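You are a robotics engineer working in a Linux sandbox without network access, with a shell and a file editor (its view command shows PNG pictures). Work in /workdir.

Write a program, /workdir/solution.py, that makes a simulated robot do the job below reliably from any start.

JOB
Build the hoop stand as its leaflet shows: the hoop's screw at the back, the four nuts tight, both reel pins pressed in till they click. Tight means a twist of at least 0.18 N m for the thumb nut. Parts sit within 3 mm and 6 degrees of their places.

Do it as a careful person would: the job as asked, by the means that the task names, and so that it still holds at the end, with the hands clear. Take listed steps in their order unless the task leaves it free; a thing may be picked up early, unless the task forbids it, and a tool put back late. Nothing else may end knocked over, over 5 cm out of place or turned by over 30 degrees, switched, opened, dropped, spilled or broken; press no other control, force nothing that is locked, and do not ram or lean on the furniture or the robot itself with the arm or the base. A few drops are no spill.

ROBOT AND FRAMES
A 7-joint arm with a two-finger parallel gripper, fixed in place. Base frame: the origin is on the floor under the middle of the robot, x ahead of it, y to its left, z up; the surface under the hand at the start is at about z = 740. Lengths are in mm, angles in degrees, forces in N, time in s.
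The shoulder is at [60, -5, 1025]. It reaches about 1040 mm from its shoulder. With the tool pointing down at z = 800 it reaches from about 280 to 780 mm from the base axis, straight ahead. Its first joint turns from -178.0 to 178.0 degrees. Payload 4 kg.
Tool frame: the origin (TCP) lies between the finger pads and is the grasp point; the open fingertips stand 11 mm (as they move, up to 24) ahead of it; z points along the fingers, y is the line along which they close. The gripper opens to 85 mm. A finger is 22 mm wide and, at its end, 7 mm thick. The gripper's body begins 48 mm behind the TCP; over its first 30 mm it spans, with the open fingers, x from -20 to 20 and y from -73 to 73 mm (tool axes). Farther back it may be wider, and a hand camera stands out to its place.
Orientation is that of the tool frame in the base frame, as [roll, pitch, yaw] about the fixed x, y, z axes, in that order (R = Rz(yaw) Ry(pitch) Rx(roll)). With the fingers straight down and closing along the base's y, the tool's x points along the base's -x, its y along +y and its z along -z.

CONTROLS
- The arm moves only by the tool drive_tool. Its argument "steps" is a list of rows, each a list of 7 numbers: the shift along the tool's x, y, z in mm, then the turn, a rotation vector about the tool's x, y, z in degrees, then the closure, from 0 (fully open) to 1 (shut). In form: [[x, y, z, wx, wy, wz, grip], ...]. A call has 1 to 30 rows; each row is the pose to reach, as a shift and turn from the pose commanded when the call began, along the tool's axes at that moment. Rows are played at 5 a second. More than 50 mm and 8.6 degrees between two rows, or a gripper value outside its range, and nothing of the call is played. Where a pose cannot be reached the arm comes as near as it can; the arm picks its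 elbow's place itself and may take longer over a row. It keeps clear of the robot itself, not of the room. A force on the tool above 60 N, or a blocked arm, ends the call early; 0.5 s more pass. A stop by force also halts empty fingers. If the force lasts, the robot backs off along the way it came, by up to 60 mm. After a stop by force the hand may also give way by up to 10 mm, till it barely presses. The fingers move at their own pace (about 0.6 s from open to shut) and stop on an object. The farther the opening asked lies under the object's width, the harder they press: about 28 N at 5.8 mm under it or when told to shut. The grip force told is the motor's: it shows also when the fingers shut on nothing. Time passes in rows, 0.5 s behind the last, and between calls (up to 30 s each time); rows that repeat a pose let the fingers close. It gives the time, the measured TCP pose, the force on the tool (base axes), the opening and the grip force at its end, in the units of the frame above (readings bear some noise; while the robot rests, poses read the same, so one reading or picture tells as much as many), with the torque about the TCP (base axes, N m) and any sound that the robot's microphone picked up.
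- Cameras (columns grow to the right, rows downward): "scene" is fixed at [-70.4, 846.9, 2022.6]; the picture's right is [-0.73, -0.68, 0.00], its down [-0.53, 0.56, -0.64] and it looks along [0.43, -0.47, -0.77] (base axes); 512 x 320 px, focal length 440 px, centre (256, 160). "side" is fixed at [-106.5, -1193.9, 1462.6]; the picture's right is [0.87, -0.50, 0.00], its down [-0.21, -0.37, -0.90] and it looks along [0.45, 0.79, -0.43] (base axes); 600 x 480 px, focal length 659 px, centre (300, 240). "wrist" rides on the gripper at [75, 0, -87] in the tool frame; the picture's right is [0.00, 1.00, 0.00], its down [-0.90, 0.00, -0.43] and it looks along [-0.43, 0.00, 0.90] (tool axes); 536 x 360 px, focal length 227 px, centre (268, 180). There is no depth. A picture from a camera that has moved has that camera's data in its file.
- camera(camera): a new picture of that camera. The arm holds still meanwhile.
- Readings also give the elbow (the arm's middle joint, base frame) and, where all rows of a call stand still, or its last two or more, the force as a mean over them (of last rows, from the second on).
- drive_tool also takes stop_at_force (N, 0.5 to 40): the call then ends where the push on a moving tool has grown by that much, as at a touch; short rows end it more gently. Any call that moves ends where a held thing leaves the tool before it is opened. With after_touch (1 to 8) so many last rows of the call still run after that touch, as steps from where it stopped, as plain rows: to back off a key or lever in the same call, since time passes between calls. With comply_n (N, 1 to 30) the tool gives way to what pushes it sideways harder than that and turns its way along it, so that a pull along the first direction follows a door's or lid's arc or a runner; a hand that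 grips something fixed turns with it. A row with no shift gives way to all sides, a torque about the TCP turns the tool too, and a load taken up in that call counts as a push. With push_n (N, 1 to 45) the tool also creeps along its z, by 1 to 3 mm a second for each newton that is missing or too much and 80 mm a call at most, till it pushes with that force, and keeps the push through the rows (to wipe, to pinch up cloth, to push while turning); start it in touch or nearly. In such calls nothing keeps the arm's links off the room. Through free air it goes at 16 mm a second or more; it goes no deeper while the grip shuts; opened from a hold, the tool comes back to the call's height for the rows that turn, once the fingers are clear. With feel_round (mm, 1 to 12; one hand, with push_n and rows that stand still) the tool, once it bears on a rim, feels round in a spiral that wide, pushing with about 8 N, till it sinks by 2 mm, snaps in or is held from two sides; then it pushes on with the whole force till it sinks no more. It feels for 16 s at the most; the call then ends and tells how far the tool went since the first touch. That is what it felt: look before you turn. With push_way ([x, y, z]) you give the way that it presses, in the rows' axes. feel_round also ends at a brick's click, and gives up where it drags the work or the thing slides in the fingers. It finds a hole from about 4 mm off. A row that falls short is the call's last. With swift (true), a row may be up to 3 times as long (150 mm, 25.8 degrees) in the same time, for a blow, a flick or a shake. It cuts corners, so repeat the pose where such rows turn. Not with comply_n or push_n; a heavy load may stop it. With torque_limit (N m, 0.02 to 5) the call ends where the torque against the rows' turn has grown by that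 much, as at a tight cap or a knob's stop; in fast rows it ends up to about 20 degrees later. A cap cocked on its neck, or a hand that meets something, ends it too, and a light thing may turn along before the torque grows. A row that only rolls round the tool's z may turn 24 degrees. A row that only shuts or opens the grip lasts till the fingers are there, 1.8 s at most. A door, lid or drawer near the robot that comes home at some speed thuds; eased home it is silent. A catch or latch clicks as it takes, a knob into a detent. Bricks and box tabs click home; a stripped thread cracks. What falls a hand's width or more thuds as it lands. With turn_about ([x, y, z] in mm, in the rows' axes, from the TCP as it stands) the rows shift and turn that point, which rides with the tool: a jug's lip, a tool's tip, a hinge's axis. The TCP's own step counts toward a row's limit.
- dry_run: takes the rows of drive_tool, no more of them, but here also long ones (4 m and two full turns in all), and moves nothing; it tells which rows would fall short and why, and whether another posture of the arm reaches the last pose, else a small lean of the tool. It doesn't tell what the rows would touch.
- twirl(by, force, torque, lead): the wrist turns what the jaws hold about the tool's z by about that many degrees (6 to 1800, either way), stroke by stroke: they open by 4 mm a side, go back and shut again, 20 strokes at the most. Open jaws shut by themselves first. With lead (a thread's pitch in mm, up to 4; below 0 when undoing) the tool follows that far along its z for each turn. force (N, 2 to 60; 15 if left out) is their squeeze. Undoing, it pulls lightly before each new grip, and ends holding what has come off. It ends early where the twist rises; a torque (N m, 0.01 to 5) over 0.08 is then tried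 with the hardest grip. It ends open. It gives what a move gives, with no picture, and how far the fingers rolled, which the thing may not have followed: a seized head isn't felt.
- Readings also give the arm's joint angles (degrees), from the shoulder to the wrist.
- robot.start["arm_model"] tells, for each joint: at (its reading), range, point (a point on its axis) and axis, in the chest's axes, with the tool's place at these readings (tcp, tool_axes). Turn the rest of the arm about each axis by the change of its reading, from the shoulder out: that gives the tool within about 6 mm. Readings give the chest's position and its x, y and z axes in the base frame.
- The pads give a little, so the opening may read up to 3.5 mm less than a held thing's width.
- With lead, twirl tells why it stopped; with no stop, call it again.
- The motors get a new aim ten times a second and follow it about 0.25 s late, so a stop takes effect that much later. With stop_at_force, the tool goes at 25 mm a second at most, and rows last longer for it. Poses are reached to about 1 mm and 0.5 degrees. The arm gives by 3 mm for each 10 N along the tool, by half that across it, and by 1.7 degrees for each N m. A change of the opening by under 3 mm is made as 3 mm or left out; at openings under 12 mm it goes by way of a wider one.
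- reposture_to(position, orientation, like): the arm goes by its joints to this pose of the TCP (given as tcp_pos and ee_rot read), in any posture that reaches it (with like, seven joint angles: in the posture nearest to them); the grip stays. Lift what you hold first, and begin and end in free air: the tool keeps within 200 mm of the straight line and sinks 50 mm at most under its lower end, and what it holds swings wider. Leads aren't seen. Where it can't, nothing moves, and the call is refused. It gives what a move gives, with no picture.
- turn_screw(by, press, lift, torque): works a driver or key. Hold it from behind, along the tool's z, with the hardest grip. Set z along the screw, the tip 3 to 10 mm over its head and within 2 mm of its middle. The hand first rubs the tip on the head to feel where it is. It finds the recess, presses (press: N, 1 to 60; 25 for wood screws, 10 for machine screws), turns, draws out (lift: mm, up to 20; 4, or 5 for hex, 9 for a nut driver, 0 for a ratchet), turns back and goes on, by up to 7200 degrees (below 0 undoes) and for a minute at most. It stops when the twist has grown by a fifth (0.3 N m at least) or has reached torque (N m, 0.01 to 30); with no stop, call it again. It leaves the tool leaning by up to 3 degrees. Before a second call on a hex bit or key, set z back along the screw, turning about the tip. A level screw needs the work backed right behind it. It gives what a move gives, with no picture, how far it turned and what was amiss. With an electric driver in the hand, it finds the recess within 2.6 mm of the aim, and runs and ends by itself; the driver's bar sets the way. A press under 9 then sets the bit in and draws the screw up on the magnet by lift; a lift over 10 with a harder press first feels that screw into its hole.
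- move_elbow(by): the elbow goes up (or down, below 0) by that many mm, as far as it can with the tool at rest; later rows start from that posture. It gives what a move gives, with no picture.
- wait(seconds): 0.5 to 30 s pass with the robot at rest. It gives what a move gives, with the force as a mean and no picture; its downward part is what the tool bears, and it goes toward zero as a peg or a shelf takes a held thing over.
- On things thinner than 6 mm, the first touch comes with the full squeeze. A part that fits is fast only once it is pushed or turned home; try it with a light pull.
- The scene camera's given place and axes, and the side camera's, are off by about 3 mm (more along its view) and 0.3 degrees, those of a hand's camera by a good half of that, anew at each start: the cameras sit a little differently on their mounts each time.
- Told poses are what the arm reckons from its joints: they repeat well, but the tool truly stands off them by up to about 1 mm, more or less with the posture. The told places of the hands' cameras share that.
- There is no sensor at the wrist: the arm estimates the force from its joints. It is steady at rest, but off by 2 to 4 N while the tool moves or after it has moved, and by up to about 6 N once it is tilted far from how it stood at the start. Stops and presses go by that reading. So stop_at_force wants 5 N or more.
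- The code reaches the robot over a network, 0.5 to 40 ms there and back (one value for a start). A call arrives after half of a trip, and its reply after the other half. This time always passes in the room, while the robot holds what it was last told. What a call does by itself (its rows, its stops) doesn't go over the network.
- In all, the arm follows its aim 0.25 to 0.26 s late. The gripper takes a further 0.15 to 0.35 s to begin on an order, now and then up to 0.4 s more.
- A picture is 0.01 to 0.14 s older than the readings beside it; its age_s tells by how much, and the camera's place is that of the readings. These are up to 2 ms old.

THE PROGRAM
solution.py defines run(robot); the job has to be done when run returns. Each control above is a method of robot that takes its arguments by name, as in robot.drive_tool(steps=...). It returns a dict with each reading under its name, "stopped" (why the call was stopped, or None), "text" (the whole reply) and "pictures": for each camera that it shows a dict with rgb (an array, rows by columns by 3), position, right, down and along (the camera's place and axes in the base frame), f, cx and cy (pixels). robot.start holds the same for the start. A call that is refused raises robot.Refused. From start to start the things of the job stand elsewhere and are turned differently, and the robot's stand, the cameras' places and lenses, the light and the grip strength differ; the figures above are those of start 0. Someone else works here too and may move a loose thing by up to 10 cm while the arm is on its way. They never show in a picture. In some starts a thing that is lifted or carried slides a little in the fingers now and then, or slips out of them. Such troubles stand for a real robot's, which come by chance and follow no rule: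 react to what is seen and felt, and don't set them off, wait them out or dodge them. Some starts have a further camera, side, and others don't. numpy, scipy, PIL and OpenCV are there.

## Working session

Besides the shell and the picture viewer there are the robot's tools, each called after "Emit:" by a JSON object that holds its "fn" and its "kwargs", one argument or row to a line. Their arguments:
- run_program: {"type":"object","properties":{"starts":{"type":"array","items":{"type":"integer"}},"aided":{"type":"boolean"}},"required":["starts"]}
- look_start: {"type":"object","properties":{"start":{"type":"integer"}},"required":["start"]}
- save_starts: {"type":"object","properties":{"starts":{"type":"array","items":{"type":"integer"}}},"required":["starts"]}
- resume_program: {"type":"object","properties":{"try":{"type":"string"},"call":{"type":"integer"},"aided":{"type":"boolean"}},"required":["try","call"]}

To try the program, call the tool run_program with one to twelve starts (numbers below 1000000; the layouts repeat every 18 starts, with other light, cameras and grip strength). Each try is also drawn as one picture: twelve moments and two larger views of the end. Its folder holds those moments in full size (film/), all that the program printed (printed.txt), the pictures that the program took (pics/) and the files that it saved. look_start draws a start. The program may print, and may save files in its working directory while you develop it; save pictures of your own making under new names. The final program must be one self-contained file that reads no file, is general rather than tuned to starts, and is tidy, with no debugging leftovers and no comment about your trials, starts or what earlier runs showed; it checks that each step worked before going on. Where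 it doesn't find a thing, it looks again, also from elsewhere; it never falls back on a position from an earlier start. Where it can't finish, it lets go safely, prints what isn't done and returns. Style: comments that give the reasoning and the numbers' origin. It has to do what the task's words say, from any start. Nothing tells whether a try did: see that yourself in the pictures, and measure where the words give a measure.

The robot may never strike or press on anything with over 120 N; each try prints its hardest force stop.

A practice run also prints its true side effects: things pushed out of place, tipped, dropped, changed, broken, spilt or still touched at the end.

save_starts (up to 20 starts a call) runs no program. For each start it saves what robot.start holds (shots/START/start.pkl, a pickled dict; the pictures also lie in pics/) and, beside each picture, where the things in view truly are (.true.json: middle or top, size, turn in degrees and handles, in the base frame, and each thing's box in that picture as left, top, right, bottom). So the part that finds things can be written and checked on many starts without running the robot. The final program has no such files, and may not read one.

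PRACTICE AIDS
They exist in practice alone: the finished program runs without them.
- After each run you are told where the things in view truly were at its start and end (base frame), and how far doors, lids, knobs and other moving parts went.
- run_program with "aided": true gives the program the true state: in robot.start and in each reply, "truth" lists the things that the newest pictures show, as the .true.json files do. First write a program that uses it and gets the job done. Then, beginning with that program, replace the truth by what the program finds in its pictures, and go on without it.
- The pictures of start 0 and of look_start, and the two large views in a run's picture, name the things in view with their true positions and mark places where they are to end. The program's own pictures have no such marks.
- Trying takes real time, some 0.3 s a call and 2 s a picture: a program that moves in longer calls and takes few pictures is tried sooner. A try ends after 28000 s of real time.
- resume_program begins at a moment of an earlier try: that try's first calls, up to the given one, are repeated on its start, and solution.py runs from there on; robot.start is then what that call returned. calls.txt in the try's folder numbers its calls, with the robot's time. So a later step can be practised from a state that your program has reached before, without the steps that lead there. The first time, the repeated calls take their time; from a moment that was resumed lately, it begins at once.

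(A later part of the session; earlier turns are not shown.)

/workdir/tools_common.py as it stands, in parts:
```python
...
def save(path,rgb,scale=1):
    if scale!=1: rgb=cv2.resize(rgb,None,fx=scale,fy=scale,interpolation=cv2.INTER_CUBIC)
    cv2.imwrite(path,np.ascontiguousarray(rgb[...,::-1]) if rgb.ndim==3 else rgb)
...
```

Emit:
{"fn": "run_program", "kwargs": {
  "starts": [269,270,271,272,273,274,275,276,277,278,279,280]
}}

```text
start 269: the program ran to its end; ended at 1606 s after 1213 calls; force stops 0; side effects: none; picture: runs/035_start269/film.png
truly, at the start (base frame, mm): hoop stand base middle [414.0, 417.0, 801.0], turned -44.0 degrees; seat ring middle [175.0, 582.0, 746.0], turned -46.0 degrees; embroidery hoop middle [684.0, 329.0, 748.0], turned -46.0 degrees; clamp ring middle [352.0, 756.0, 744.0], turned -34.0 degrees; stand pillar middle [187.0, 768.0, 767.0], turned -96.0 degrees; stand pillar middle [2.0, 623.0, 767.0], turned 99.0 degrees; stand pillar middle [19.0, 565.0, 767.0], turned -22.0 degrees; stand pillar middle [519.0, 550.0, 767.0], turned 137.0 degrees; purple floss reel middle [788.0, 242.0, 761.0], turned 170.0 degrees; green floss reel middle [751.0, 192.0, 761.0], turned -23.0 degrees; pincushion middle [629.0, 149.0, 760.0], turned 43.0 degrees; thumb nut middle [225.0, 411.0, 747.0], turned 66.0 degrees; thumb nut middle [328.0, 278.0, 747.0], turned -99.0 degrees; thumb nut middle [377.0, 235.0, 747.0], turned -40.0 degrees; thumb nut middle [418.0, 179.0, 747.0], turned -81.0 degrees; reel pin middle [493.0, 239.0, 747.0], turned 154.0 degrees
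truly, at the end (base frame, mm): hoop stand base middle [411.0, 416.0, 801.0], turned -44.0 degrees; seat ring middle [382.0, 444.0, 823.0], turned -134.0 degrees; embroidery hoop middle [386.0, 448.0, 834.0], turned -43.0 degrees; clamp ring middle [383.0, 444.0, 846.0], turned -44.0 degrees; stand pillar middle [384.0, 359.0, 789.0], turned -110.0 degrees; stand pillar middle [297.0, 442.0, 789.0], turned 71.0 degrees; stand pillar middle [466.0, 445.0, 789.0], turned -64.0 degrees; stand pillar middle [380.0, 528.0, 789.0], turned 153.0 degrees; purple floss reel middle [527.0, 392.0, 793.0], turned -159.0 degrees; green floss reel middle [489.0, 353.0, 793.0], turned 7.0 degrees; pincushion middle [445.0, 307.0, 771.0], turned 44.0 degrees; thumb nut middle [384.0, 359.0, 858.0], turned -27.0 degrees; thumb nut middle [467.0, 445.0, 858.0], turned -97.0 degrees; thumb nut middle [297.0, 442.0, 858.0], turned -78.0 degrees; thumb nut middle [380.0, 528.0, 858.0], turned -49.0 degrees; reel pin middle [526.0, 391.0, 787.0], turned -58.0 degrees
Trying again: the jaws did not shut on the seat ring.
Trying again: the part slipped out of the fingers.
The hoop stand is built.

start 270: the program ran to its end; ended at 1614 s after 1264 calls; force stops 0; side effects: none; picture: runs/035_start270/film.png
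truly, at the start (base frame, mm): hoop stand base middle [497.0, 2.0, 801.0], turned -91.0 degrees; seat ring middle [506.0, 240.0, 746.0], turned -82.0 degrees; embroidery hoop middle [553.0, -261.0, 748.0], turned 97.0 degrees; clamp ring middle [711.0, 469.0, 744.0], turned -149.0 degrees; stand pillar middle [350.0, 461.0, 767.0], turned 88.0 degrees; stand pillar middle [451.0, 388.0, 767.0], turned 150.0 degrees; stand pillar middle [404.0, 457.0, 767.0], turned -7.0 degrees; stand pillar middle [639.0, 36.0, 767.0], turned 117.0 degrees; purple floss reel middle [475.0, -471.0, 761.0], turned -172.0 degrees; green floss reel middle [676.0, -393.0, 761.0], turned -113.0 degrees; pincushion middle [357.0, -51.0, 760.0], turned 6.0 degrees; thumb nut middle [327.0, 115.0, 747.0], turned -51.0 degrees; thumb nut middle [352.0, 28.0, 747.0], turned -67.0 degrees; thumb nut middle [299.0, -5.0, 747.0], turned -108.0 degrees; thumb nut middle [355.0, -113.0, 747.0], turned -94.0 degrees; reel pin middle [393.0, -269.0, 747.0], turned 170.0 degrees
truly, at the end (base frame, mm): hoop stand base middle [496.0, 1.0, 801.0], turned -93.0 degrees; seat ring middle [499.0, 41.0, 823.0], turned -93.0 degrees; embroidery hoop middle [505.0, 41.0, 834.0], turned -93.0 degrees; clamp ring middle [499.0, 41.0, 846.0], turned 177.0 degrees; stand pillar middle [555.0, -21.0, 789.0], turned 41.0 degrees; stand pillar middle [442.0, 104.0, 789.0], turned 117.0 degrees; stand pillar middle [435.0, -15.0, 789.0], turned -22.0 degrees; stand pillar middle [561.0, 98.0, 789.0], turned 128.0 degrees; purple floss reel middle [554.0, -101.0, 793.0], turned -146.0 degrees; green floss reel middle [500.0, -98.0, 793.0], turned -102.0 degrees; pincushion middle [435.0, -95.0, 771.0],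 turned -27.0 degrees; thumb nut middle [442.0, 105.0, 858.0], turned 179.0 degrees; thumb nut middle [561.0, 98.0, 858.0], turned -178.0 degrees; thumb nut middle [555.0, -22.0, 858.0], turned -75.0 degrees; thumb nut middle [435.0, -15.0, 858.0], turned -157.0 degrees; reel pin middle [499.0, -99.0, 787.0], turned -63.0 degrees
Trying again: the part slipped out of the fingers.
Trying again: the part slipped out of the fingers.
The hoop stand is built.

start 271: the program ran to its end; ended at 1445 s after 1135 calls; force stops 0; side effects: none; picture: runs/035_start271/film.png
truly, at the start (base frame, mm): hoop stand base middle [580.0, 3.0, 801.0], turned -88.0 degrees; seat ring middle [455.0, 255.0, 746.0], turned -90.0 degrees; embroidery hoop middle [651.0, -261.0, 748.0], turned -9.0 degrees; clamp ring middle [664.0, 421.0, 744.0], turned -21.0 degrees; stand pillar middle [445.0, 467.0, 767.0], turned 108.0 degrees; stand pillar middle [570.0, 211.0, 767.0], turned -128.0 degrees; stand pillar middle [563.0, 274.0, 767.0], turned 109.0 degrees; stand pillar middle [436.0, 381.0, 767.0], turned 60.0 degrees; purple floss reel middle [494.0, -404.0, 761.0], turned -40.0 degrees; green floss reel middle [673.0, -475.0, 761.0], turned -174.0 degrees; pincushion middle [401.0, -402.0, 760.0], turned -142.0 degrees; thumb nut middle [389.0, 105.0, 747.0], turned -52.0 degrees; thumb nut middle [437.0, 50.0, 747.0], turned -57.0 degrees; thumb nut middle [382.0, -66.0, 747.0], turned 157.0 degrees; thumb nut middle [452.0, -217.0, 747.0], turned -179.0 degrees; reel pin middle [452.0, -174.0, 747.0], turned -74.0 degrees
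truly, at the end (base frame, mm): hoop stand base middle [582.0, 5.0, 801.0], turned -88.0 degrees; seat ring middle [582.0, 44.0, 823.0], turned -88.0 degrees; embroidery hoop middle [588.0, 44.0, 834.0], turned -89.0 degrees; clamp ring middle [582.0, 44.0, 846.0], turned -88.0 degrees; stand pillar middle [523.0, -17.0, 789.0], turned 65.0 degrees; stand pillar middle [520.0, 103.0, 789.0], turned -124.0 degrees; stand pillar middle [639.0, 107.0, 789.0], turned 96.0 degrees; stand pillar middle [643.0, -14.0, 789.0], turned 17.0 degrees; purple floss reel middle [648.0, -93.0, 793.0], turned -8.0 degrees; green floss reel middle [594.0, -95.0, 793.0], turned -127.0 degrees; pincushion middle [529.0, -97.0, 771.0], turned -126.0 degrees; thumb nut middle [519.0, 103.0, 858.0], turned -125.0 degrees; thumb nut middle [639.0, 106.0, 858.0], turned -156.0 degrees; thumb nut middle [643.0, -14.0, 858.0], turned 144.0 degrees; thumb nut middle [523.0, -17.0, 858.0], turned 96.0 degrees; reel pin middle [647.0, -94.0, 787.0], turned -73.0 degrees
The hoop stand is built.

start 272: the program ran to its end; ended at 1443 s after 1136 calls; force stops 0; side effects: none; picture: runs/035_start272/film.png
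truly, at the start (base frame, mm): hoop stand base middle [519.0, 374.0, 801.0], turned -48.0 degrees; seat ring middle [243.0, 464.0, 746.0], turned 34.0 degrees; embroidery hoop middle [757.0, 254.0, 748.0], turned 37.0 degrees; clamp ring middle [401.0, 646.0, 744.0], turned 143.0 degrees; stand pillar middle [267.0, 706.0, 767.0], turned 92.0 degrees; stand pillar middle [209.0, 728.0, 767.0], turned -174.0 degrees; stand pillar middle [153.0, 705.0, 767.0], turned -157.0 degrees; stand pillar middle [197.0, 601.0, 767.0], turned -20.0 degrees; purple floss reel middle [696.0, -64.0, 761.0], turned -147.0 degrees; green floss reel middle [734.0, 105.0, 761.0], turned -12.0 degrees; pincushion middle [640.0, 0.0, 760.0], turned -93.0 degrees; thumb nut middle [322.0, 292.0, 747.0], turned -83.0 degrees; thumb nut middle [410.0, 233.0, 747.0], turned 23.0 degrees; thumb nut middle [387.0, 186.0, 747.0], turned -21.0 degrees; thumb nut middle [462.0, 169.0, 747.0], turned 42.0 degrees; reel pin middle [569.0, 185.0, 747.0], turned -155.0 degrees
truly, at the end (base frame, mm): hoop stand base middle [520.0, 372.0, 801.0], turned -49.0 degrees; seat ring middle [494.0, 402.0, 823.0], turned 41.0 degrees; embroidery hoop middle [498.0, 407.0, 834.0], turned -49.0 degrees; clamp ring middle [494.0, 403.0, 846.0], turned 131.0 degrees; stand pillar middle [499.0, 487.0, 789.0], turned 57.0 degrees; stand pillar middle [489.0, 318.0, 789.0], turned 151.0 degrees; stand pillar middle [409.0, 408.0, 789.0], turned -174.0 degrees; stand pillar middle [579.0, 397.0, 789.0], turned -54.0 degrees; purple floss reel middle [633.0, 339.0, 793.0], turned -121.0 degrees; green floss reel middle [593.0, 304.0, 793.0], turned -1.0 degrees; pincushion middle [545.0, 261.0, 771.0],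 turned -81.0 degrees; thumb nut middle [409.0, 408.0, 858.0], turned -79.0 degrees; thumb nut middle [499.0, 487.0, 858.0], turned 49.0 degrees; thumb nut middle [578.0, 397.0, 858.0], turned -123.0 degrees; thumb nut middle [488.0, 318.0, 858.0], turned -59.0 degrees; reel pin middle [592.0, 303.0, 787.0], turned -34.0 degrees
The hoop stand is built.

start 273: the program ran to its end; ended at 1540 s after 1182 calls; force stops 0; side effects: none; picture: runs/035_start273/film.png
truly, at the start (base frame, mm): hoop stand base middle [515.0, -100.0, 801.0], turned -90.0 degrees; seat ring middle [414.0, 144.0, 746.0], turned -168.0 degrees; embroidery hoop middle [580.0, -392.0, 748.0], turned 0.0 degrees; clamp ring middle [606.0, 147.0, 744.0], turned 94.0 degrees; stand pillar middle [769.0, 282.0, 767.0], turned -93.0 degrees; stand pillar middle [461.0, 329.0, 767.0], turned 177.0 degrees; stand pillar middle [598.0, 394.0, 767.0], turned -40.0 degrees; stand pillar middle [680.0, -118.0, 767.0], turned -126.0 degrees; purple floss reel middle [400.0, -502.0, 761.0], turned 1.0 degrees; green floss reel middle [645.0, -527.0, 761.0], turned 177.0 degrees; pincushion middle [578.0, -559.0, 760.0], turned 101.0 degrees; thumb nut middle [324.0, -26.0, 747.0], turned -132.0 degrees; thumb nut middle [377.0, -193.0, 747.0], turned -77.0 degrees; thumb nut middle [301.0, -116.0, 747.0], turned 148.0 degrees; thumb nut middle [338.0, -246.0, 747.0], turned -130.0 degrees; reel pin middle [325.0, -340.0, 747.0], turned 147.0 degrees
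truly, at the end (base frame, mm): hoop stand base middle [516.0, -101.0, 801.0], turned -90.0 degrees; seat ring middle [516.0, -62.0, 823.0], turned 180.0 degrees; embroidery hoop middle [522.0, -63.0, 834.0], turned -92.0 degrees; clamp ring middle [516.0, -62.0, 846.0], turned 90.0 degrees; stand pillar middle [456.0, -122.0, 789.0], turned -109.0 degrees; stand pillar middle [575.0, -122.0, 789.0], turned 118.0 degrees; stand pillar middle [576.0, -2.0, 789.0], turned -73.0 degrees; stand pillar middle [456.0, -1.0, 789.0], turned -111.0 degrees; purple floss reel middle [578.0, -202.0, 793.0], turned 47.0 degrees; green floss reel middle [524.0, -202.0, 793.0], turned -138.0 degrees; pincushion middle [460.0, -201.0, 771.0], turned 176.0 degrees; thumb nut middle [576.0, -121.0, 858.0], turned 162.0 degrees; thumb nut middle [576.0, -2.0, 858.0], turned -46.0 degrees; thumb nut middle [456.0, -1.0, 858.0], turned 104.0 degrees; thumb nut middle [456.0, -121.0, 858.0], turned -140.0 degrees; reel pin middle [578.0, -202.0, 787.0], turned -76.0 degrees
Trying again: the fingers met something beside the clamp ring.
Trying again: the part slipped out of the fingers.
Trying again: the part slipped out of the fingers.
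The hoop stand is built.

start 274: the program ran to its end; ended at 1370 s after 1076 calls; force stops 0; side effects: none; picture: runs/035_start274/film.png
truly, at the start (base frame, mm): hoop stand base middle [508.0, -43.0, 801.0], turned -89.0 degrees; seat ring middle [344.0, 209.0, 746.0], turned -85.0 degrees; embroidery hoop middle [545.0, -304.0, 748.0], turned -15.0 degrees; clamp ring middle [534.0, 190.0, 744.0], turned -88.0 degrees; stand pillar middle [694.0, 318.0, 767.0], turned 48.0 degrees; stand pillar middle [417.0, 438.0, 767.0], turned 111.0 degrees; stand pillar middle [694.0, 378.0, 767.0], turned -83.0 degrees; stand pillar middle [442.0, 344.0, 767.0], turned 13.0 degrees; purple floss reel middle [299.0, -402.0, 761.0], turned -90.0 degrees; green floss reel middle [594.0, -516.0, 761.0], turned -101.0 degrees; pincushion middle [381.0, -413.0, 760.0], turned -141.0 degrees; thumb nut middle [352.0, 85.0, 747.0], turned -97.0 degrees; thumb nut middle [366.0, -37.0, 747.0], turned -13.0 degrees; thumb nut middle [301.0, -99.0, 747.0], turned 154.0 degrees; thumb nut middle [315.0, -173.0, 747.0], turned -26.0 degrees; reel pin middle [401.0, -259.0, 785.0], turned -86.0 degrees
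truly, at the end (base frame, mm): hoop stand base middle [506.0, -43.0, 801.0], turned -89.0 degrees; seat ring middle [505.0, -4.0, 823.0], turned -89.0 degrees; embroidery hoop middle [512.0, -5.0, 834.0], turned -89.0 degrees; clamp ring middle [505.0, -4.0, 846.0], turned -89.0 degrees; stand pillar middle [563.0, 58.0, 789.0], turned 18.0 degrees; stand pillar middle [444.0, 55.0, 789.0], turned 67.0 degrees; stand pillar middle [446.0, -64.0, 789.0], turned -125.0 degrees; stand pillar middle [566.0, -63.0, 789.0], turned -46.0 degrees; purple floss reel middle [570.0, -142.0, 793.0], turned -43.0 degrees; green floss reel middle [516.0, -143.0, 793.0], turned -70.0 degrees; pincushion middle [452.0, -144.0, 771.0], turned -125.0 degrees; thumb nut middle [444.0, 56.0, 858.0], turned 137.0 degrees; thumb nut middle [564.0, 58.0, 858.0], turned 47.0 degrees; thumb nut middle [566.0, -62.0, 858.0], turned 127.0 degrees; thumb nut middle [446.0, -64.0, 858.0], turned -121.0 degrees; reel pin middle [570.0, -142.0, 787.0], turned -68.0 degrees
The hoop stand is built.

start 275: the program ran to its end; ended at 1378 s after 1084 calls; force stops 0; side effects: none; picture: runs/035_start275/film.png
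truly, at the start (base frame, mm): hoop stand base middle [465.0, 250.0, 801.0], turned -90.0 degrees; seat ring middle [343.0, 524.0, 746.0], turned -102.0 degrees; embroidery hoop middle [526.0, 7.0, 748.0], turned 178.0 degrees; clamp ring middle [659.0, 572.0, 744.0], turned 82.0 degrees; stand pillar middle [533.0, 436.0, 767.0], turned 78.0 degrees; stand pillar middle [504.0, 489.0, 767.0], turned 96.0 degrees; stand pillar middle [481.0, 425.0, 767.0], turned 115.0 degrees; stand pillar middle [626.0, 398.0, 767.0], turned 97.0 degrees; purple floss reel middle [461.0, -149.0, 761.0], turned -114.0 degrees; green floss reel middle [656.0, -128.0, 761.0], turned -145.0 degrees; pincushion middle [294.0, -20.0, 760.0], turned 19.0 degrees; thumb nut middle [290.0, 360.0, 747.0], turned -163.0 degrees; thumb nut middle [307.0, 307.0, 747.0], turned 164.0 degrees; thumb nut middle [320.0, 216.0, 747.0], turned 84.0 degrees; thumb nut middle [319.0, 118.0, 747.0], turned -51.0 degrees; reel pin middle [392.0, 88.0, 747.0], turned 67.0 degrees
truly, at the end (base frame, mm): hoop stand base middle [464.0, 253.0, 801.0], turned -91.0 degrees; seat ring middle [465.0, 292.0, 823.0], turned -91.0 degrees; embroidery hoop middle [471.0, 292.0, 834.0], turned -91.0 degrees; clamp ring middle [465.0, 293.0, 846.0], turned 89.0 degrees; stand pillar middle [406.0, 353.0, 789.0], turned 78.0 degrees; stand pillar middle [526.0, 352.0, 789.0], turned 78.0 degrees; stand pillar middle [524.0, 232.0, 789.0], turned 100.0 degrees; stand pillar middle [404.0, 234.0, 789.0], turned 97.0 degrees; purple floss reel middle [525.0, 152.0, 793.0], turned -85.0 degrees; green floss reel middle [471.0, 154.0, 793.0], turned -117.0 degrees; pincushion middle [406.0, 154.0, 771.0], turned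 -12.0 degrees; thumb nut middle [404.0, 234.0, 858.0], turned 50.0 degrees; thumb nut middle [526.0, 352.0, 858.0], turned 109.0 degrees; thumb nut middle [406.0, 354.0, 858.0], turned -67.0 degrees; thumb nut middle [524.0, 232.0, 858.0], turned -85.0 degrees; reel pin middle [470.0, 153.0, 787.0], turned -61.0 degrees
The hoop stand is built.

start 276: the program ran to its end; ended at 1440 s after 1100 calls; force stops 0; side effects: none; picture: runs/035_start276/film.png
truly, at the start (base frame, mm): hoop stand base middle [565.0, -50.0, 801.0], turned -90.0 degrees; seat ring middle [472.0, 197.0, 746.0], turned -89.0 degrees; embroidery hoop middle [637.0, -294.0, 748.0], turned -20.0 degrees; clamp ring middle [643.0, 211.0, 744.0], turned 4.0 degrees; stand pillar middle [583.0, 330.0, 767.0], turned -85.0 degrees; stand pillar middle [465.0, 350.0, 767.0], turned 131.0 degrees; stand pillar middle [797.0, 352.0, 767.0], turned -39.0 degrees; stand pillar middle [573.0, 466.0, 767.0], turned 91.0 degrees; purple floss reel middle [513.0, -435.0, 761.0], turned 111.0 degrees; green floss reel middle [638.0, -445.0, 761.0], turned 27.0 degrees; pincushion middle [394.0, -334.0, 760.0], turned -17.0 degrees; thumb nut middle [433.0, 25.0, 747.0], turned 13.0 degrees; thumb nut middle [438.0, 77.0, 747.0], turned 171.0 degrees; thumb nut middle [375.0, -26.0, 747.0], turned -163.0 degrees; thumb nut middle [376.0, -120.0, 747.0], turned 44.0 degrees; reel pin middle [439.0, -219.0, 747.0], turned -151.0 degrees
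truly, at the end (base frame, mm): hoop stand base middle [563.0, -50.0, 801.0], turned -91.0 degrees; seat ring middle [564.0, -10.0, 823.0], turned -90.0 degrees; embroidery hoop middle [571.0, -10.0, 834.0], turned -90.0 degrees; clamp ring middle [564.0, -10.0, 846.0], turned 0.0 degrees; stand pillar middle [505.0, 50.0, 789.0], turned -114.0 degrees; stand pillar middle [623.0, -71.0, 789.0], turned 85.0 degrees; stand pillar middle [504.0, -69.0, 789.0], turned -72.0 degrees; stand pillar middle [624.0, 50.0, 789.0], turned 45.0 degrees; purple floss reel middle [624.0, -150.0, 793.0], turned 141.0 degrees; green floss reel middle [570.0, -150.0, 793.0], turned 58.0 degrees; pincushion middle [506.0, -149.0, 771.0], turned -3.0 degrees; thumb nut middle [624.0, 49.0, 858.0], turned -26.0 degrees; thumb nut middle [503.0, -69.0, 858.0], turned 75.0 degrees; thumb nut middle [623.0, -71.0, 858.0], turned 178.0 degrees; thumb nut middle [504.0, 51.0, 858.0], turned -23.0 degrees; reel pin middle [624.0, -151.0, 787.0], turned -74.0 degrees
The hoop stand is built.

start 277: the program ran to its end; ended at 1390 s after 1078 calls; force stops 0; side effects: none; picture: runs/035_start277/film.png
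truly, at the start (base frame, mm): hoop stand base middle [565.0, 19.0, 801.0], turned -83.0 degrees; seat ring middle [451.0, 280.0, 746.0], turned -91.0 degrees; embroidery hoop middle [669.0, -242.0, 748.0], turned -178.0 degrees; clamp ring middle [655.0, 268.0, 744.0], turned -98.0 degrees; stand pillar middle [577.0, 458.0, 767.0], turned -22.0 degrees; stand pillar middle [654.0, 504.0, 767.0], turned -119.0 degrees; stand pillar middle [387.0, 406.0, 767.0], turned -130.0 degrees; stand pillar middle [718.0, 143.0, 767.0], turned 62.0 degrees; purple floss reel middle [441.0, -399.0, 761.0], turned 89.0 degrees; green floss reel middle [696.0, -352.0, 761.0], turned 17.0 degrees; pincushion middle [525.0, -371.0, 760.0], turned -101.0 degrees; thumb nut middle [401.0, 137.0, 747.0], turned 15.0 degrees; thumb nut middle [345.0, 15.0, 747.0], turned -149.0 degrees; thumb nut middle [413.0, -41.0, 747.0], turned 4.0 degrees; thumb nut middle [378.0, -168.0, 747.0], turned -119.0 degrees; reel pin middle [493.0, -174.0, 747.0], turned 133.0 degrees
truly, at the end (base frame, mm): hoop stand base middle [565.0, 19.0, 801.0], turned -83.0 degrees; seat ring middle [560.0, 59.0, 823.0], turned -83.0 degrees; embroidery hoop middle [567.0, 60.0, 834.0], turned -83.0 degrees; clamp ring middle [561.0, 59.0, 846.0], turned -83.0 degrees; stand pillar middle [612.0, 126.0, 789.0], turned -60.0 degrees; stand pillar middle [509.0, -8.0, 789.0], turned -157.0 degrees; stand pillar middle [627.0, 7.0, 789.0], turned -167.0 degrees; stand pillar middle [493.0, 111.0, 789.0], turned 54.0 degrees; purple floss reel middle [640.0, -72.0, 793.0], turned 127.0 degrees; green floss reel middle [586.0, -79.0, 793.0], turned 39.0 degrees; pincushion middle [523.0, -87.0, 771.0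], turned -79.0 degrees; thumb nut middle [508.0, -8.0, 858.0], turned -154.0 degrees; thumb nut middle [627.0, 7.0, 858.0], turned -173.0 degrees; thumb nut middle [493.0, 111.0, 858.0], turned -58.0 degrees; thumb nut middle [612.0, 126.0, 858.0], turned -82.0 degrees; reel pin middle [586.0, -79.0, 787.0], turned -53.0 degrees
The hoop stand is built.

start 278: the program ran to its end; ended at 1497 s after 1174 calls; force stops 0; side effects: none; picture: runs/035_start278/film.png
truly, at the start (base frame, mm): hoop stand base middle [557.0, 140.0, 801.0], turned -97.0 degrees; seat ring middle [441.0, 380.0, 746.0], turned -89.0 degrees; embroidery hoop middle [661.0, -160.0, 748.0], turned 87.0 degrees; clamp ring middle [619.0, 391.0, 744.0], turned -94.0 degrees; stand pillar middle [569.0, 510.0, 767.0], turned -67.0 degrees; stand pillar middle [416.0, 511.0, 767.0], turned 15.0 degrees; stand pillar middle [673.0, 502.0, 767.0], turned 178.0 degrees; stand pillar middle [702.0, 584.0, 767.0], turned -5.0 degrees; purple floss reel middle [473.0, -211.0, 761.0], turned -81.0 degrees; green floss reel middle [584.0, -363.0, 761.0], turned 66.0 degrees; pincushion middle [482.0, -278.0, 760.0], turned -45.0 degrees; thumb nut middle [405.0, 241.0, 747.0], turned -152.0 degrees; thumb nut middle [415.0, 162.0, 747.0], turned -83.0 degrees; thumb nut middle [370.0, 102.0, 747.0], turned -120.0 degrees; thumb nut middle [394.0, -37.0, 747.0], turned -155.0 degrees; reel pin middle [519.0, -46.0, 747.0], turned -119.0 degrees
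truly, at the end (base frame, mm): hoop stand base middle [556.0, 141.0, 801.0], turned -98.0 degrees; seat ring middle [562.0, 181.0, 823.0], turned -98.0 degrees; embroidery hoop middle [569.0, 179.0, 834.0], turned -98.0 degrees; clamp ring middle [563.0, 180.0, 846.0], turned -98.0 degrees; stand pillar middle [511.0, 248.0, 789.0], turned -89.0 degrees; stand pillar middle [614.0, 113.0, 789.0], turned -38.0 degrees; stand pillar middle [630.0, 231.0, 789.0], turned 141.0 degrees; stand pillar middle [495.0, 130.0, 789.0], turned -29.0 degrees; purple floss reel middle [605.0, 34.0, 793.0], turned -44.0 degrees; green floss reel middle [551.0, 41.0, 793.0], turned 102.0 degrees; pincushion middle [487.0, 50.0, 771.0], turned 7.0 degrees; thumb nut middle [494.0, 130.0, 858.0], turned 41.0 degrees; thumb nut middle [630.0, 232.0, 858.0], turned -151.0 degrees; thumb nut middle [613.0, 113.0, 858.0], turned -165.0 degrees; thumb nut middle [511.0, 249.0, 858.0], turned 119.0 degrees; reel pin middle [550.0, 41.0, 787.0], turned -96.0 degrees
The hoop stand is built.

start 279: the program ran to its end; ended at 1570 s after 1245 calls; force stops 0; side effects: none; picture: runs/035_start279/film.png
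truly, at the start (base frame, mm): hoop stand base middle [554.0, 112.0, 801.0], turned -89.0 degrees; seat ring middle [448.0, 368.0, 746.0], turned -167.0 degrees; embroidery hoop middle [635.0, -194.0, 748.0], turned 10.0 degrees; clamp ring middle [632.0, 341.0, 744.0], turned -92.0 degrees; stand pillar middle [558.0, 606.0, 767.0], turned -144.0 degrees; stand pillar middle [674.0, 454.0, 767.0], turned -66.0 degrees; stand pillar middle [383.0, 531.0, 767.0], turned -142.0 degrees; stand pillar middle [619.0, 496.0, 767.0], turned 59.0 degrees; purple floss reel middle [487.0, -408.0, 761.0], turned -119.0 degrees; green floss reel middle [675.0, -393.0, 761.0], turned 5.0 degrees; pincushion middle [392.0, -6.0, 760.0], turned 84.0 degrees; thumb nut middle [378.0, 190.0, 747.0], turned -139.0 degrees; thumb nut middle [364.0, 240.0, 747.0], turned -61.0 degrees; thumb nut middle [342.0, 128.0, 747.0], turned -145.0 degrees; thumb nut middle [390.0, 64.0, 747.0], turned -19.0 degrees; reel pin middle [397.0, -141.0, 747.0], turned 81.0 degrees
truly, at the end (base frame, mm): hoop stand base middle [553.0, 114.0, 801.0], turned -89.0 degrees; seat ring middle [553.0, 154.0, 823.0], turned -179.0 degrees; embroidery hoop middle [560.0, 154.0, 834.0], turned -89.0 degrees; clamp ring middle [554.0, 154.0, 846.0], turned -89.0 degrees; stand pillar middle [494.0, 94.0, 789.0], turned -172.0 degrees; stand pillar middle [612.0, 215.0, 789.0], turned -81.0 degrees; stand pillar middle [613.0, 95.0, 789.0], turned 173.0 degrees; stand pillar middle [492.0, 213.0, 789.0], turned 46.0 degrees; purple floss reel middle [618.0, 15.0, 793.0], turned -73.0 degrees; green floss reel middle [564.0, 14.0, 793.0], turned 36.0 degrees; pincushion middle [498.0, 14.0, 771.0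], turned 114.0 degrees; thumb nut middle [612.0, 215.0, 858.0], turned 177.0 degrees; thumb nut middle [494.0, 93.0, 858.0], turned -149.0 degrees; thumb nut middle [614.0, 95.0, 858.0], turned 148.0 degrees; thumb nut middle [492.0, 213.0, 858.0], turned -44.0 degrees; reel pin middle [617.0, 15.0, 787.0], turned -89.0 degrees
Trying again: the jaws did not shut on the seat ring.
The hoop stand is built.

start 280: the program ran to its end; ended at 1648 s after 1366 calls; force stops 0; side effects: none; picture: runs/035_start280/film.png
truly, at the start (base frame, mm): hoop stand base middle [540.0, 11.0, 801.0], turned -97.0 degrees; seat ring middle [377.0, 292.0, 746.0], turned -92.0 degrees; embroidery hoop middle [573.0, -275.0, 748.0], turned -25.0 degrees; clamp ring middle [585.0, 255.0, 744.0], turned -90.0 degrees; stand pillar middle [693.0, 289.0, 767.0], turned 78.0 degrees; stand pillar middle [512.0, 386.0, 767.0], turned -114.0 degrees; stand pillar middle [726.0, 383.0, 767.0], turned 135.0 degrees; stand pillar middle [453.0, 440.0, 767.0], turned 42.0 degrees; purple floss reel middle [474.0, -450.0, 761.0], turned -78.0 degrees; green floss reel middle [688.0, -426.0, 761.0], turned 49.0 degrees; pincushion middle [429.0, -298.0, 760.0], turned 28.0 degrees; thumb nut middle [357.0, 179.0, 747.0], turned 25.0 degrees; thumb nut middle [369.0, 99.0, 747.0], turned 6.0 degrees; thumb nut middle [330.0, -62.0, 747.0], turned 39.0 degrees; thumb nut middle [325.0, 17.0, 747.0], turned -6.0 degrees; reel pin middle [314.0, -118.0, 747.0], turned -134.0 degrees
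truly, at the end (base frame, mm): hoop stand base middle [535.0, 11.0, 801.0], turned -96.0 degrees; seat ring middle [540.0, 51.0, 823.0], turned -96.0 degrees; embroidery hoop middle [546.0, 49.0, 834.0], turned -96.0 degrees; clamp ring middle [540.0, 50.0, 846.0], turned -96.0 degrees; stand pillar middle [606.0, 104.0, 789.0], turned 55.0 degrees; stand pillar middle [487.0, 116.0, 789.0], turned -156.0 degrees; stand pillar middle [474.0, -3.0, 789.0], turned 99.0 degrees; stand pillar middle [593.0, -15.0, 789.0], turned -21.0 degrees; purple floss reel middle [588.0, -95.0, 793.0], turned -45.0 degrees; green floss reel middle [533.0, -89.0, 793.0], turned 73.0 degrees; pincushion middle [470.0, -83.0, 771.0], turned 37.0 degrees; thumb nut middle [474.0, -2.0, 858.0], turned -124.0 degrees; thumb nut middle [606.0, 104.0, 858.0], turned -64.0 degrees; thumb nut middle [486.0, 117.0, 858.0], turned -61.0 degrees; thumb nut middle [593.0, -15.0, 858.0], turned -42.0 degrees; reel pin middle [587.0, -95.0, 787.0], turned -37.0 degrees
Trying again: the fingers met something beside the hoop.
Trying again: the hoop is not where it was.
Trying again: the part slipped out of the fingers.
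The hoop stand is built.
```

```bash
cd /workdir; md5sum solution.py; ls runs/035_start269 runs/035_start269/film; for s in 269 280; do cat runs/035_start$s/printed.txt; tail -3 runs/035_start$s/calls.txt | cut -c1-250; done; grep -c -i snap runs/035_start2*/calls.txt; python -c "
from PIL import Image; print(Image.open('runs/035_start269/film.png').size)"
```

```text
955feb3ece53fd8a3d7b82f4db41ff1a  solution.py
runs/035_start269:
calls.txt
film
film.png
pics
printed.txt
solution.py

runs/035_start269/film:
00_0s.png
01_60s.png
02_112s.png
03_177s.png
04_250s.png
05_388s.png
06_535s.png
07_779s.png
08_914s.png
09_1124s.png
10_1312s.png
11_1606s.png
Trying again: the jaws did not shut on the seat ring.
Trying again: the part slipped out of the fingers.
The hoop stand is built.
1211 1604.2 s wait
1212 1604.3 s camera
1213 1606.3 s drive_tool
Trying again: the fingers met something beside the hoop.
Trying again: the hoop is not where it was.
Trying again: the part slipped out of the fingers.
The hoop stand is built.
1364 1645.4 s wait
1365 1645.4 s camera
1366 1647.7 s drive_tool
runs/035_start269/calls.txt:0
runs/035_start270/calls.txt:0
runs/035_start271/calls.txt:0
runs/035_start272/calls.txt:0
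runs/035_start273/calls.txt:0
runs/035_start274/calls.txt:0
runs/035_start275/calls.txt:0
runs/035_start276/calls.txt:0
runs/035_start277/calls.txt:0
runs/035_start278/calls.txt:0
runs/035_start279/calls.txt:0
runs/035_start280/calls.txt:0
(1280, 1000)
```

View /workdir/runs/035_start280/film.png

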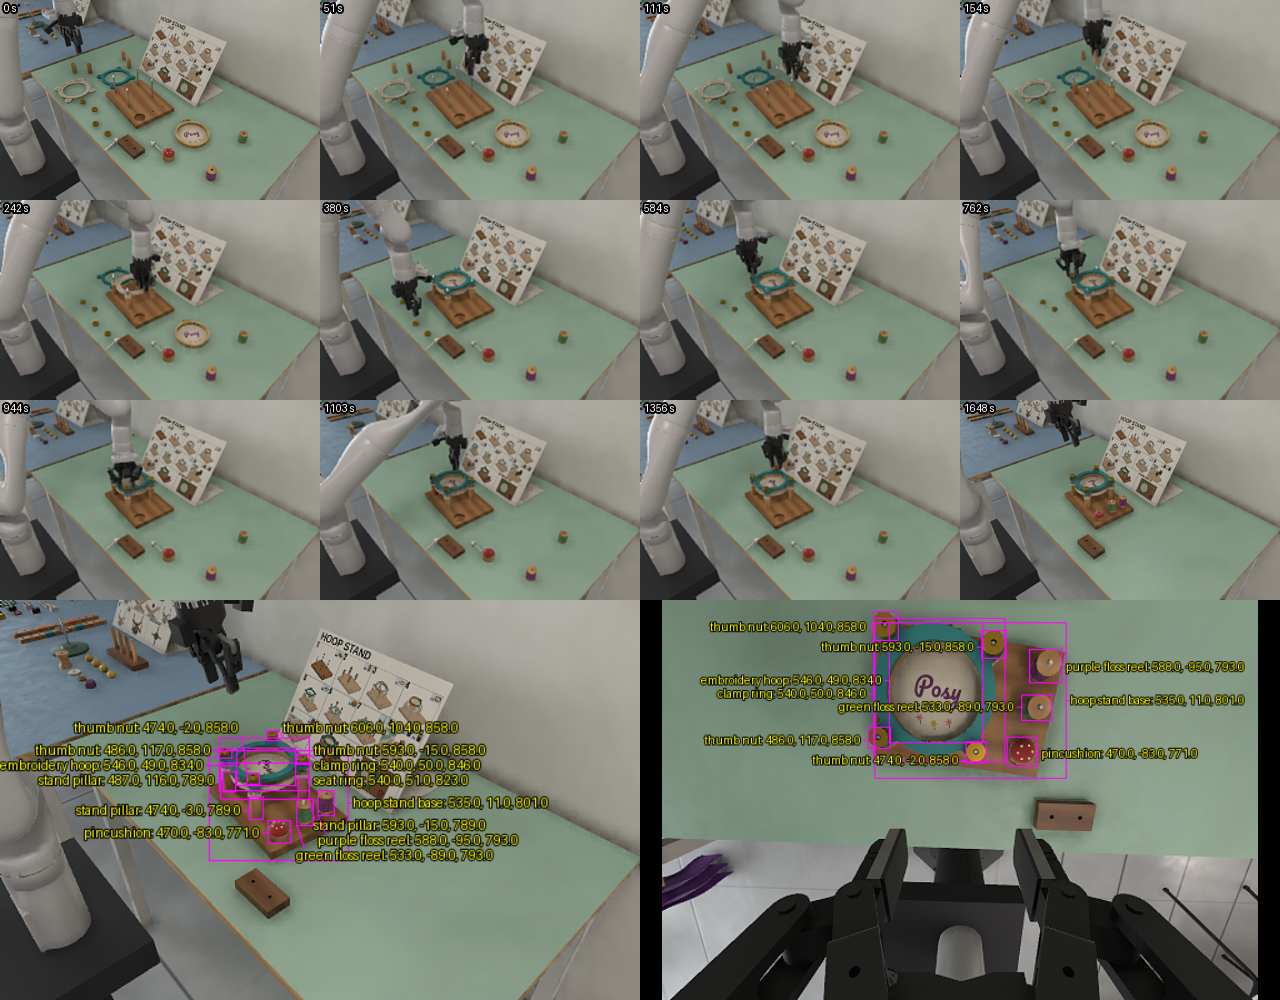

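```bash
cd /workdir; python - <<'E'
import glob,os,numpy as np
from PIL import Image,ImageDraw
M=Image.new('RGB',(4*448,3*300))
for i,s in enumerate(range(269,281)):
    im=Image.open(f'runs/035_start{s}/film.png').convert('RGB').crop((662,600,1258,1000)).resize((448,300))
    f=sorted(glob.glob(f'runs/035_start{s}/pics/*_wrist.png'),key=lambda x:int(os.path.basename(x).split('_')[0]))[-1]
    im=Image.open(f).convert('RGB').resize((448,300)); ImageDraw.Draw(im).text((4,4),str(s),fill=(255,255,0)); M.paste(im,(448*(i%4),300*(i//4)))
M.save('v/end035.png')
# true end places (x, y): base + yaw, seat, hoop + yaw, clamp, purple, green, cushion, 4 nuts, 4 pillars
T={269:(411,416,-44,382,444,386,448,-43,383,444,527,392,489,353,445,307,384,359,467,445,297,442,380,528,384,359,297,442,466,445,380,528),
270:(496,1,-93,499,41,505,41,-93,499,41,554,-101,500,-98,435,-95,442,105,561,98,555,-22,435,-15,555,-21,442,104,435,-15,561,98),
271:(582,5,-88,582,44,588,44,-89,582,44,648,-93,594,-95,529,-97,519,103,639,106,643,-14,523,-17,523,-17,520,103,639,107,643,-14),
272:(520,372,-49,494,402,498,407,-49,494,403,633,339,593,304,545,261,409,408,499,487,578,397,488,318,499,487,489,318,409,408,579,397),
273:(516,-101,-90,516,-62,522,-63,-92,516,-62,578,-202,524,-202,460,-201,576,-121,576,-2,456,-1,456,-121,456,-122,575,-122,576,-2,456,-1),
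274:(506,-43,-89,505,-4,512,-5,-89,505,-4,570,-142,516,-143,452,-144,444,56,564,58,566,-62,446,-64,563,58,444,55,446,-64,566,-63),
275:(464,253,-91,465,292,471,292,-91,465,293,525,152,471,154,406,154,404,234,526,352,406,354,524,232,406,353,526,352,524,232,404,234),
276:(563,-50,-91,564,-10,571,-10,-90,564,-10,624,-150,570,-150,506,-149,624,49,503,-69,623,-71,504,51,505,50,623,-71,504,-69,624,50),
277:(565,19,-83,560,59,567,60,-83,561,59,640,-72,586,-79,523,-87,508,-8,627,7,493,111,612,126,612,126,509,-8,627,7,493,111),
278:(556,141,-98,562,181,569,179,-98,563,180,605,34,551,41,487,50,494,130,630,232,613,113,511,249,511,248,614,113,630,231,495,130),
279:(553,114,-89,553,154,560,154,-89,554,154,618,15,564,14,498,14,612,215,494,93,614,95,492,213,494,94,612,215,613,95,492,213),
280:(535,11,-96,540,51,546,49,-96,540,50,588,-95,533,-89,470,-83,474,-2,606,104,486,117,593,-15,606,104,487,116,474,-3,593,-15)}
rods=np.array([(20,60),(-100,-60),(-100,60),(20,-60)])
for s,t in T.items():
    a=np.radians(t[2]); R=np.array([[np.cos(a),-np.sin(a)],[np.sin(a),np.cos(a)]]); L=lambda i:(np.array(t[i:i+2])-t[:2])@R
    e=[np.linalg.norm(L(i)-p) for i,p in ((3,(-40,0)),(5,(-40,6)),(8,(-40,0)),(10,(100,62)),(12,(100,8)),(14,(100,-56)))]+[np.linalg.norm(L(i)-rods,axis=1).min() for i in range(16,32,2)]
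    print(s,'worst %.1f mm'%max(e),'hoop turn',t[7]-t[2])
E
```

```text
269 worst 1.3 mm hoop turn 1
270 worst 1.8 mm hoop turn 0
271 worst 1.8 mm hoop turn -1
272 worst 2.6 mm hoop turn 0
273 worst 2.0 mm hoop turn -2
274 worst 2.2 mm hoop turn 0
275 worst 1.3 mm hoop turn 0
276 worst 1.3 mm hoop turn 1
277 worst 1.5 mm hoop turn 0
278 worst 1.7 mm hoop turn 0
279 worst 1.7 mm hoop turn 0
280 worst 1.8 mm hoop turn 0
```

View /workdir/v/end035.png

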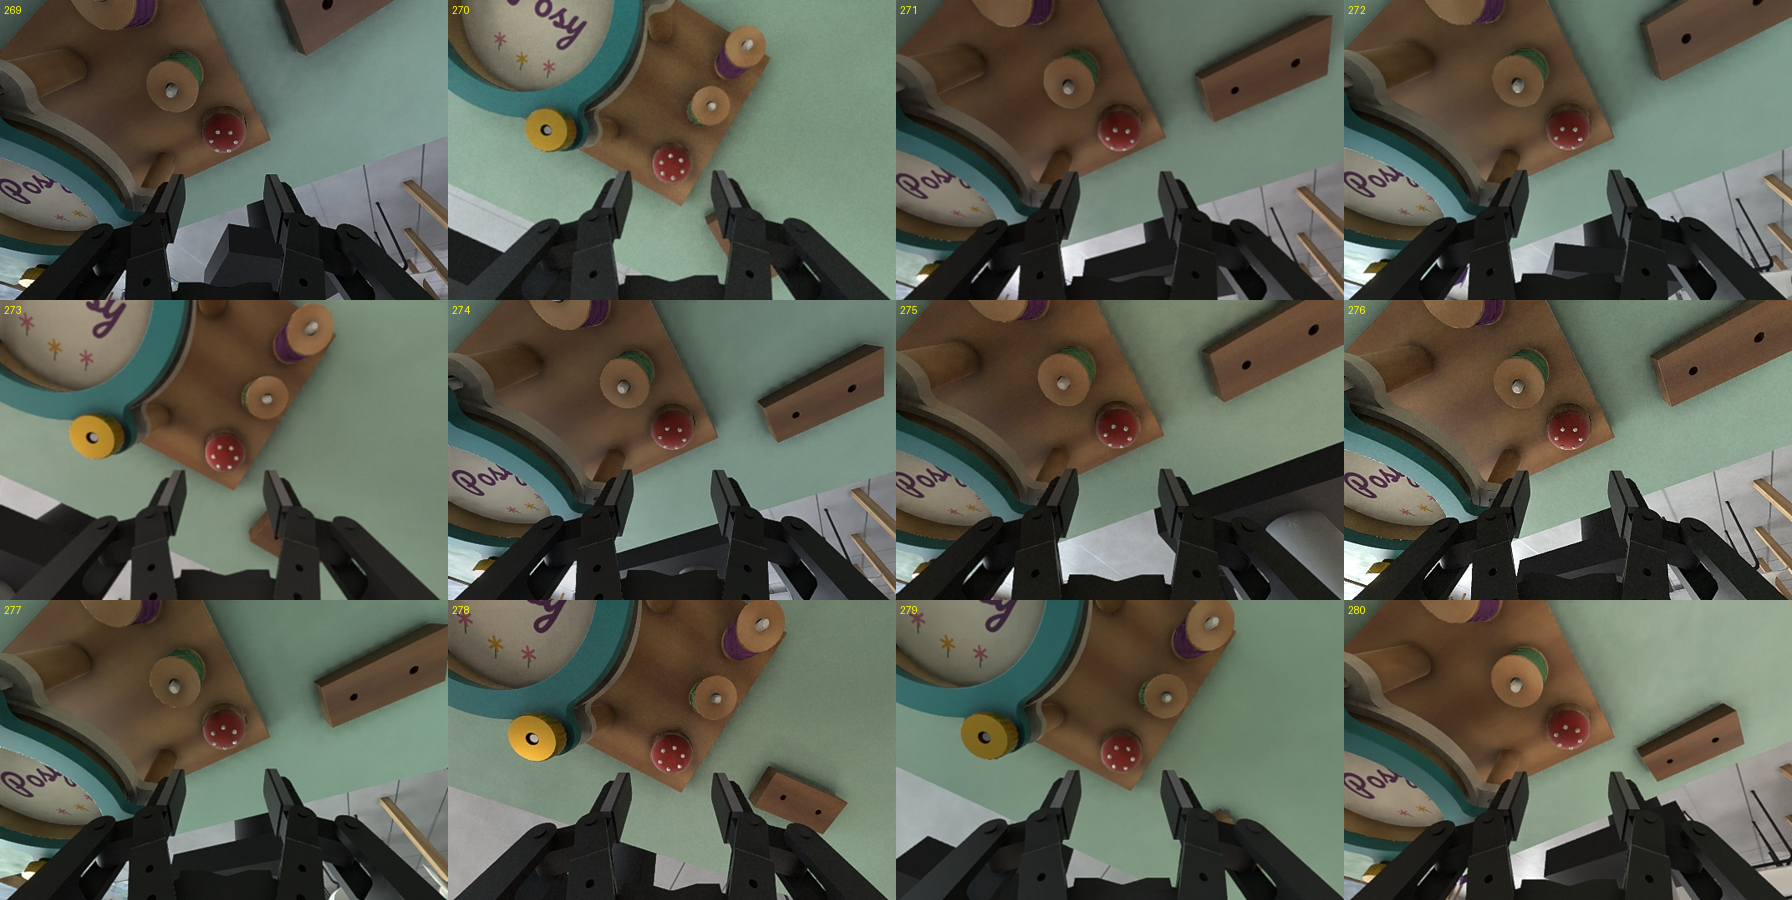

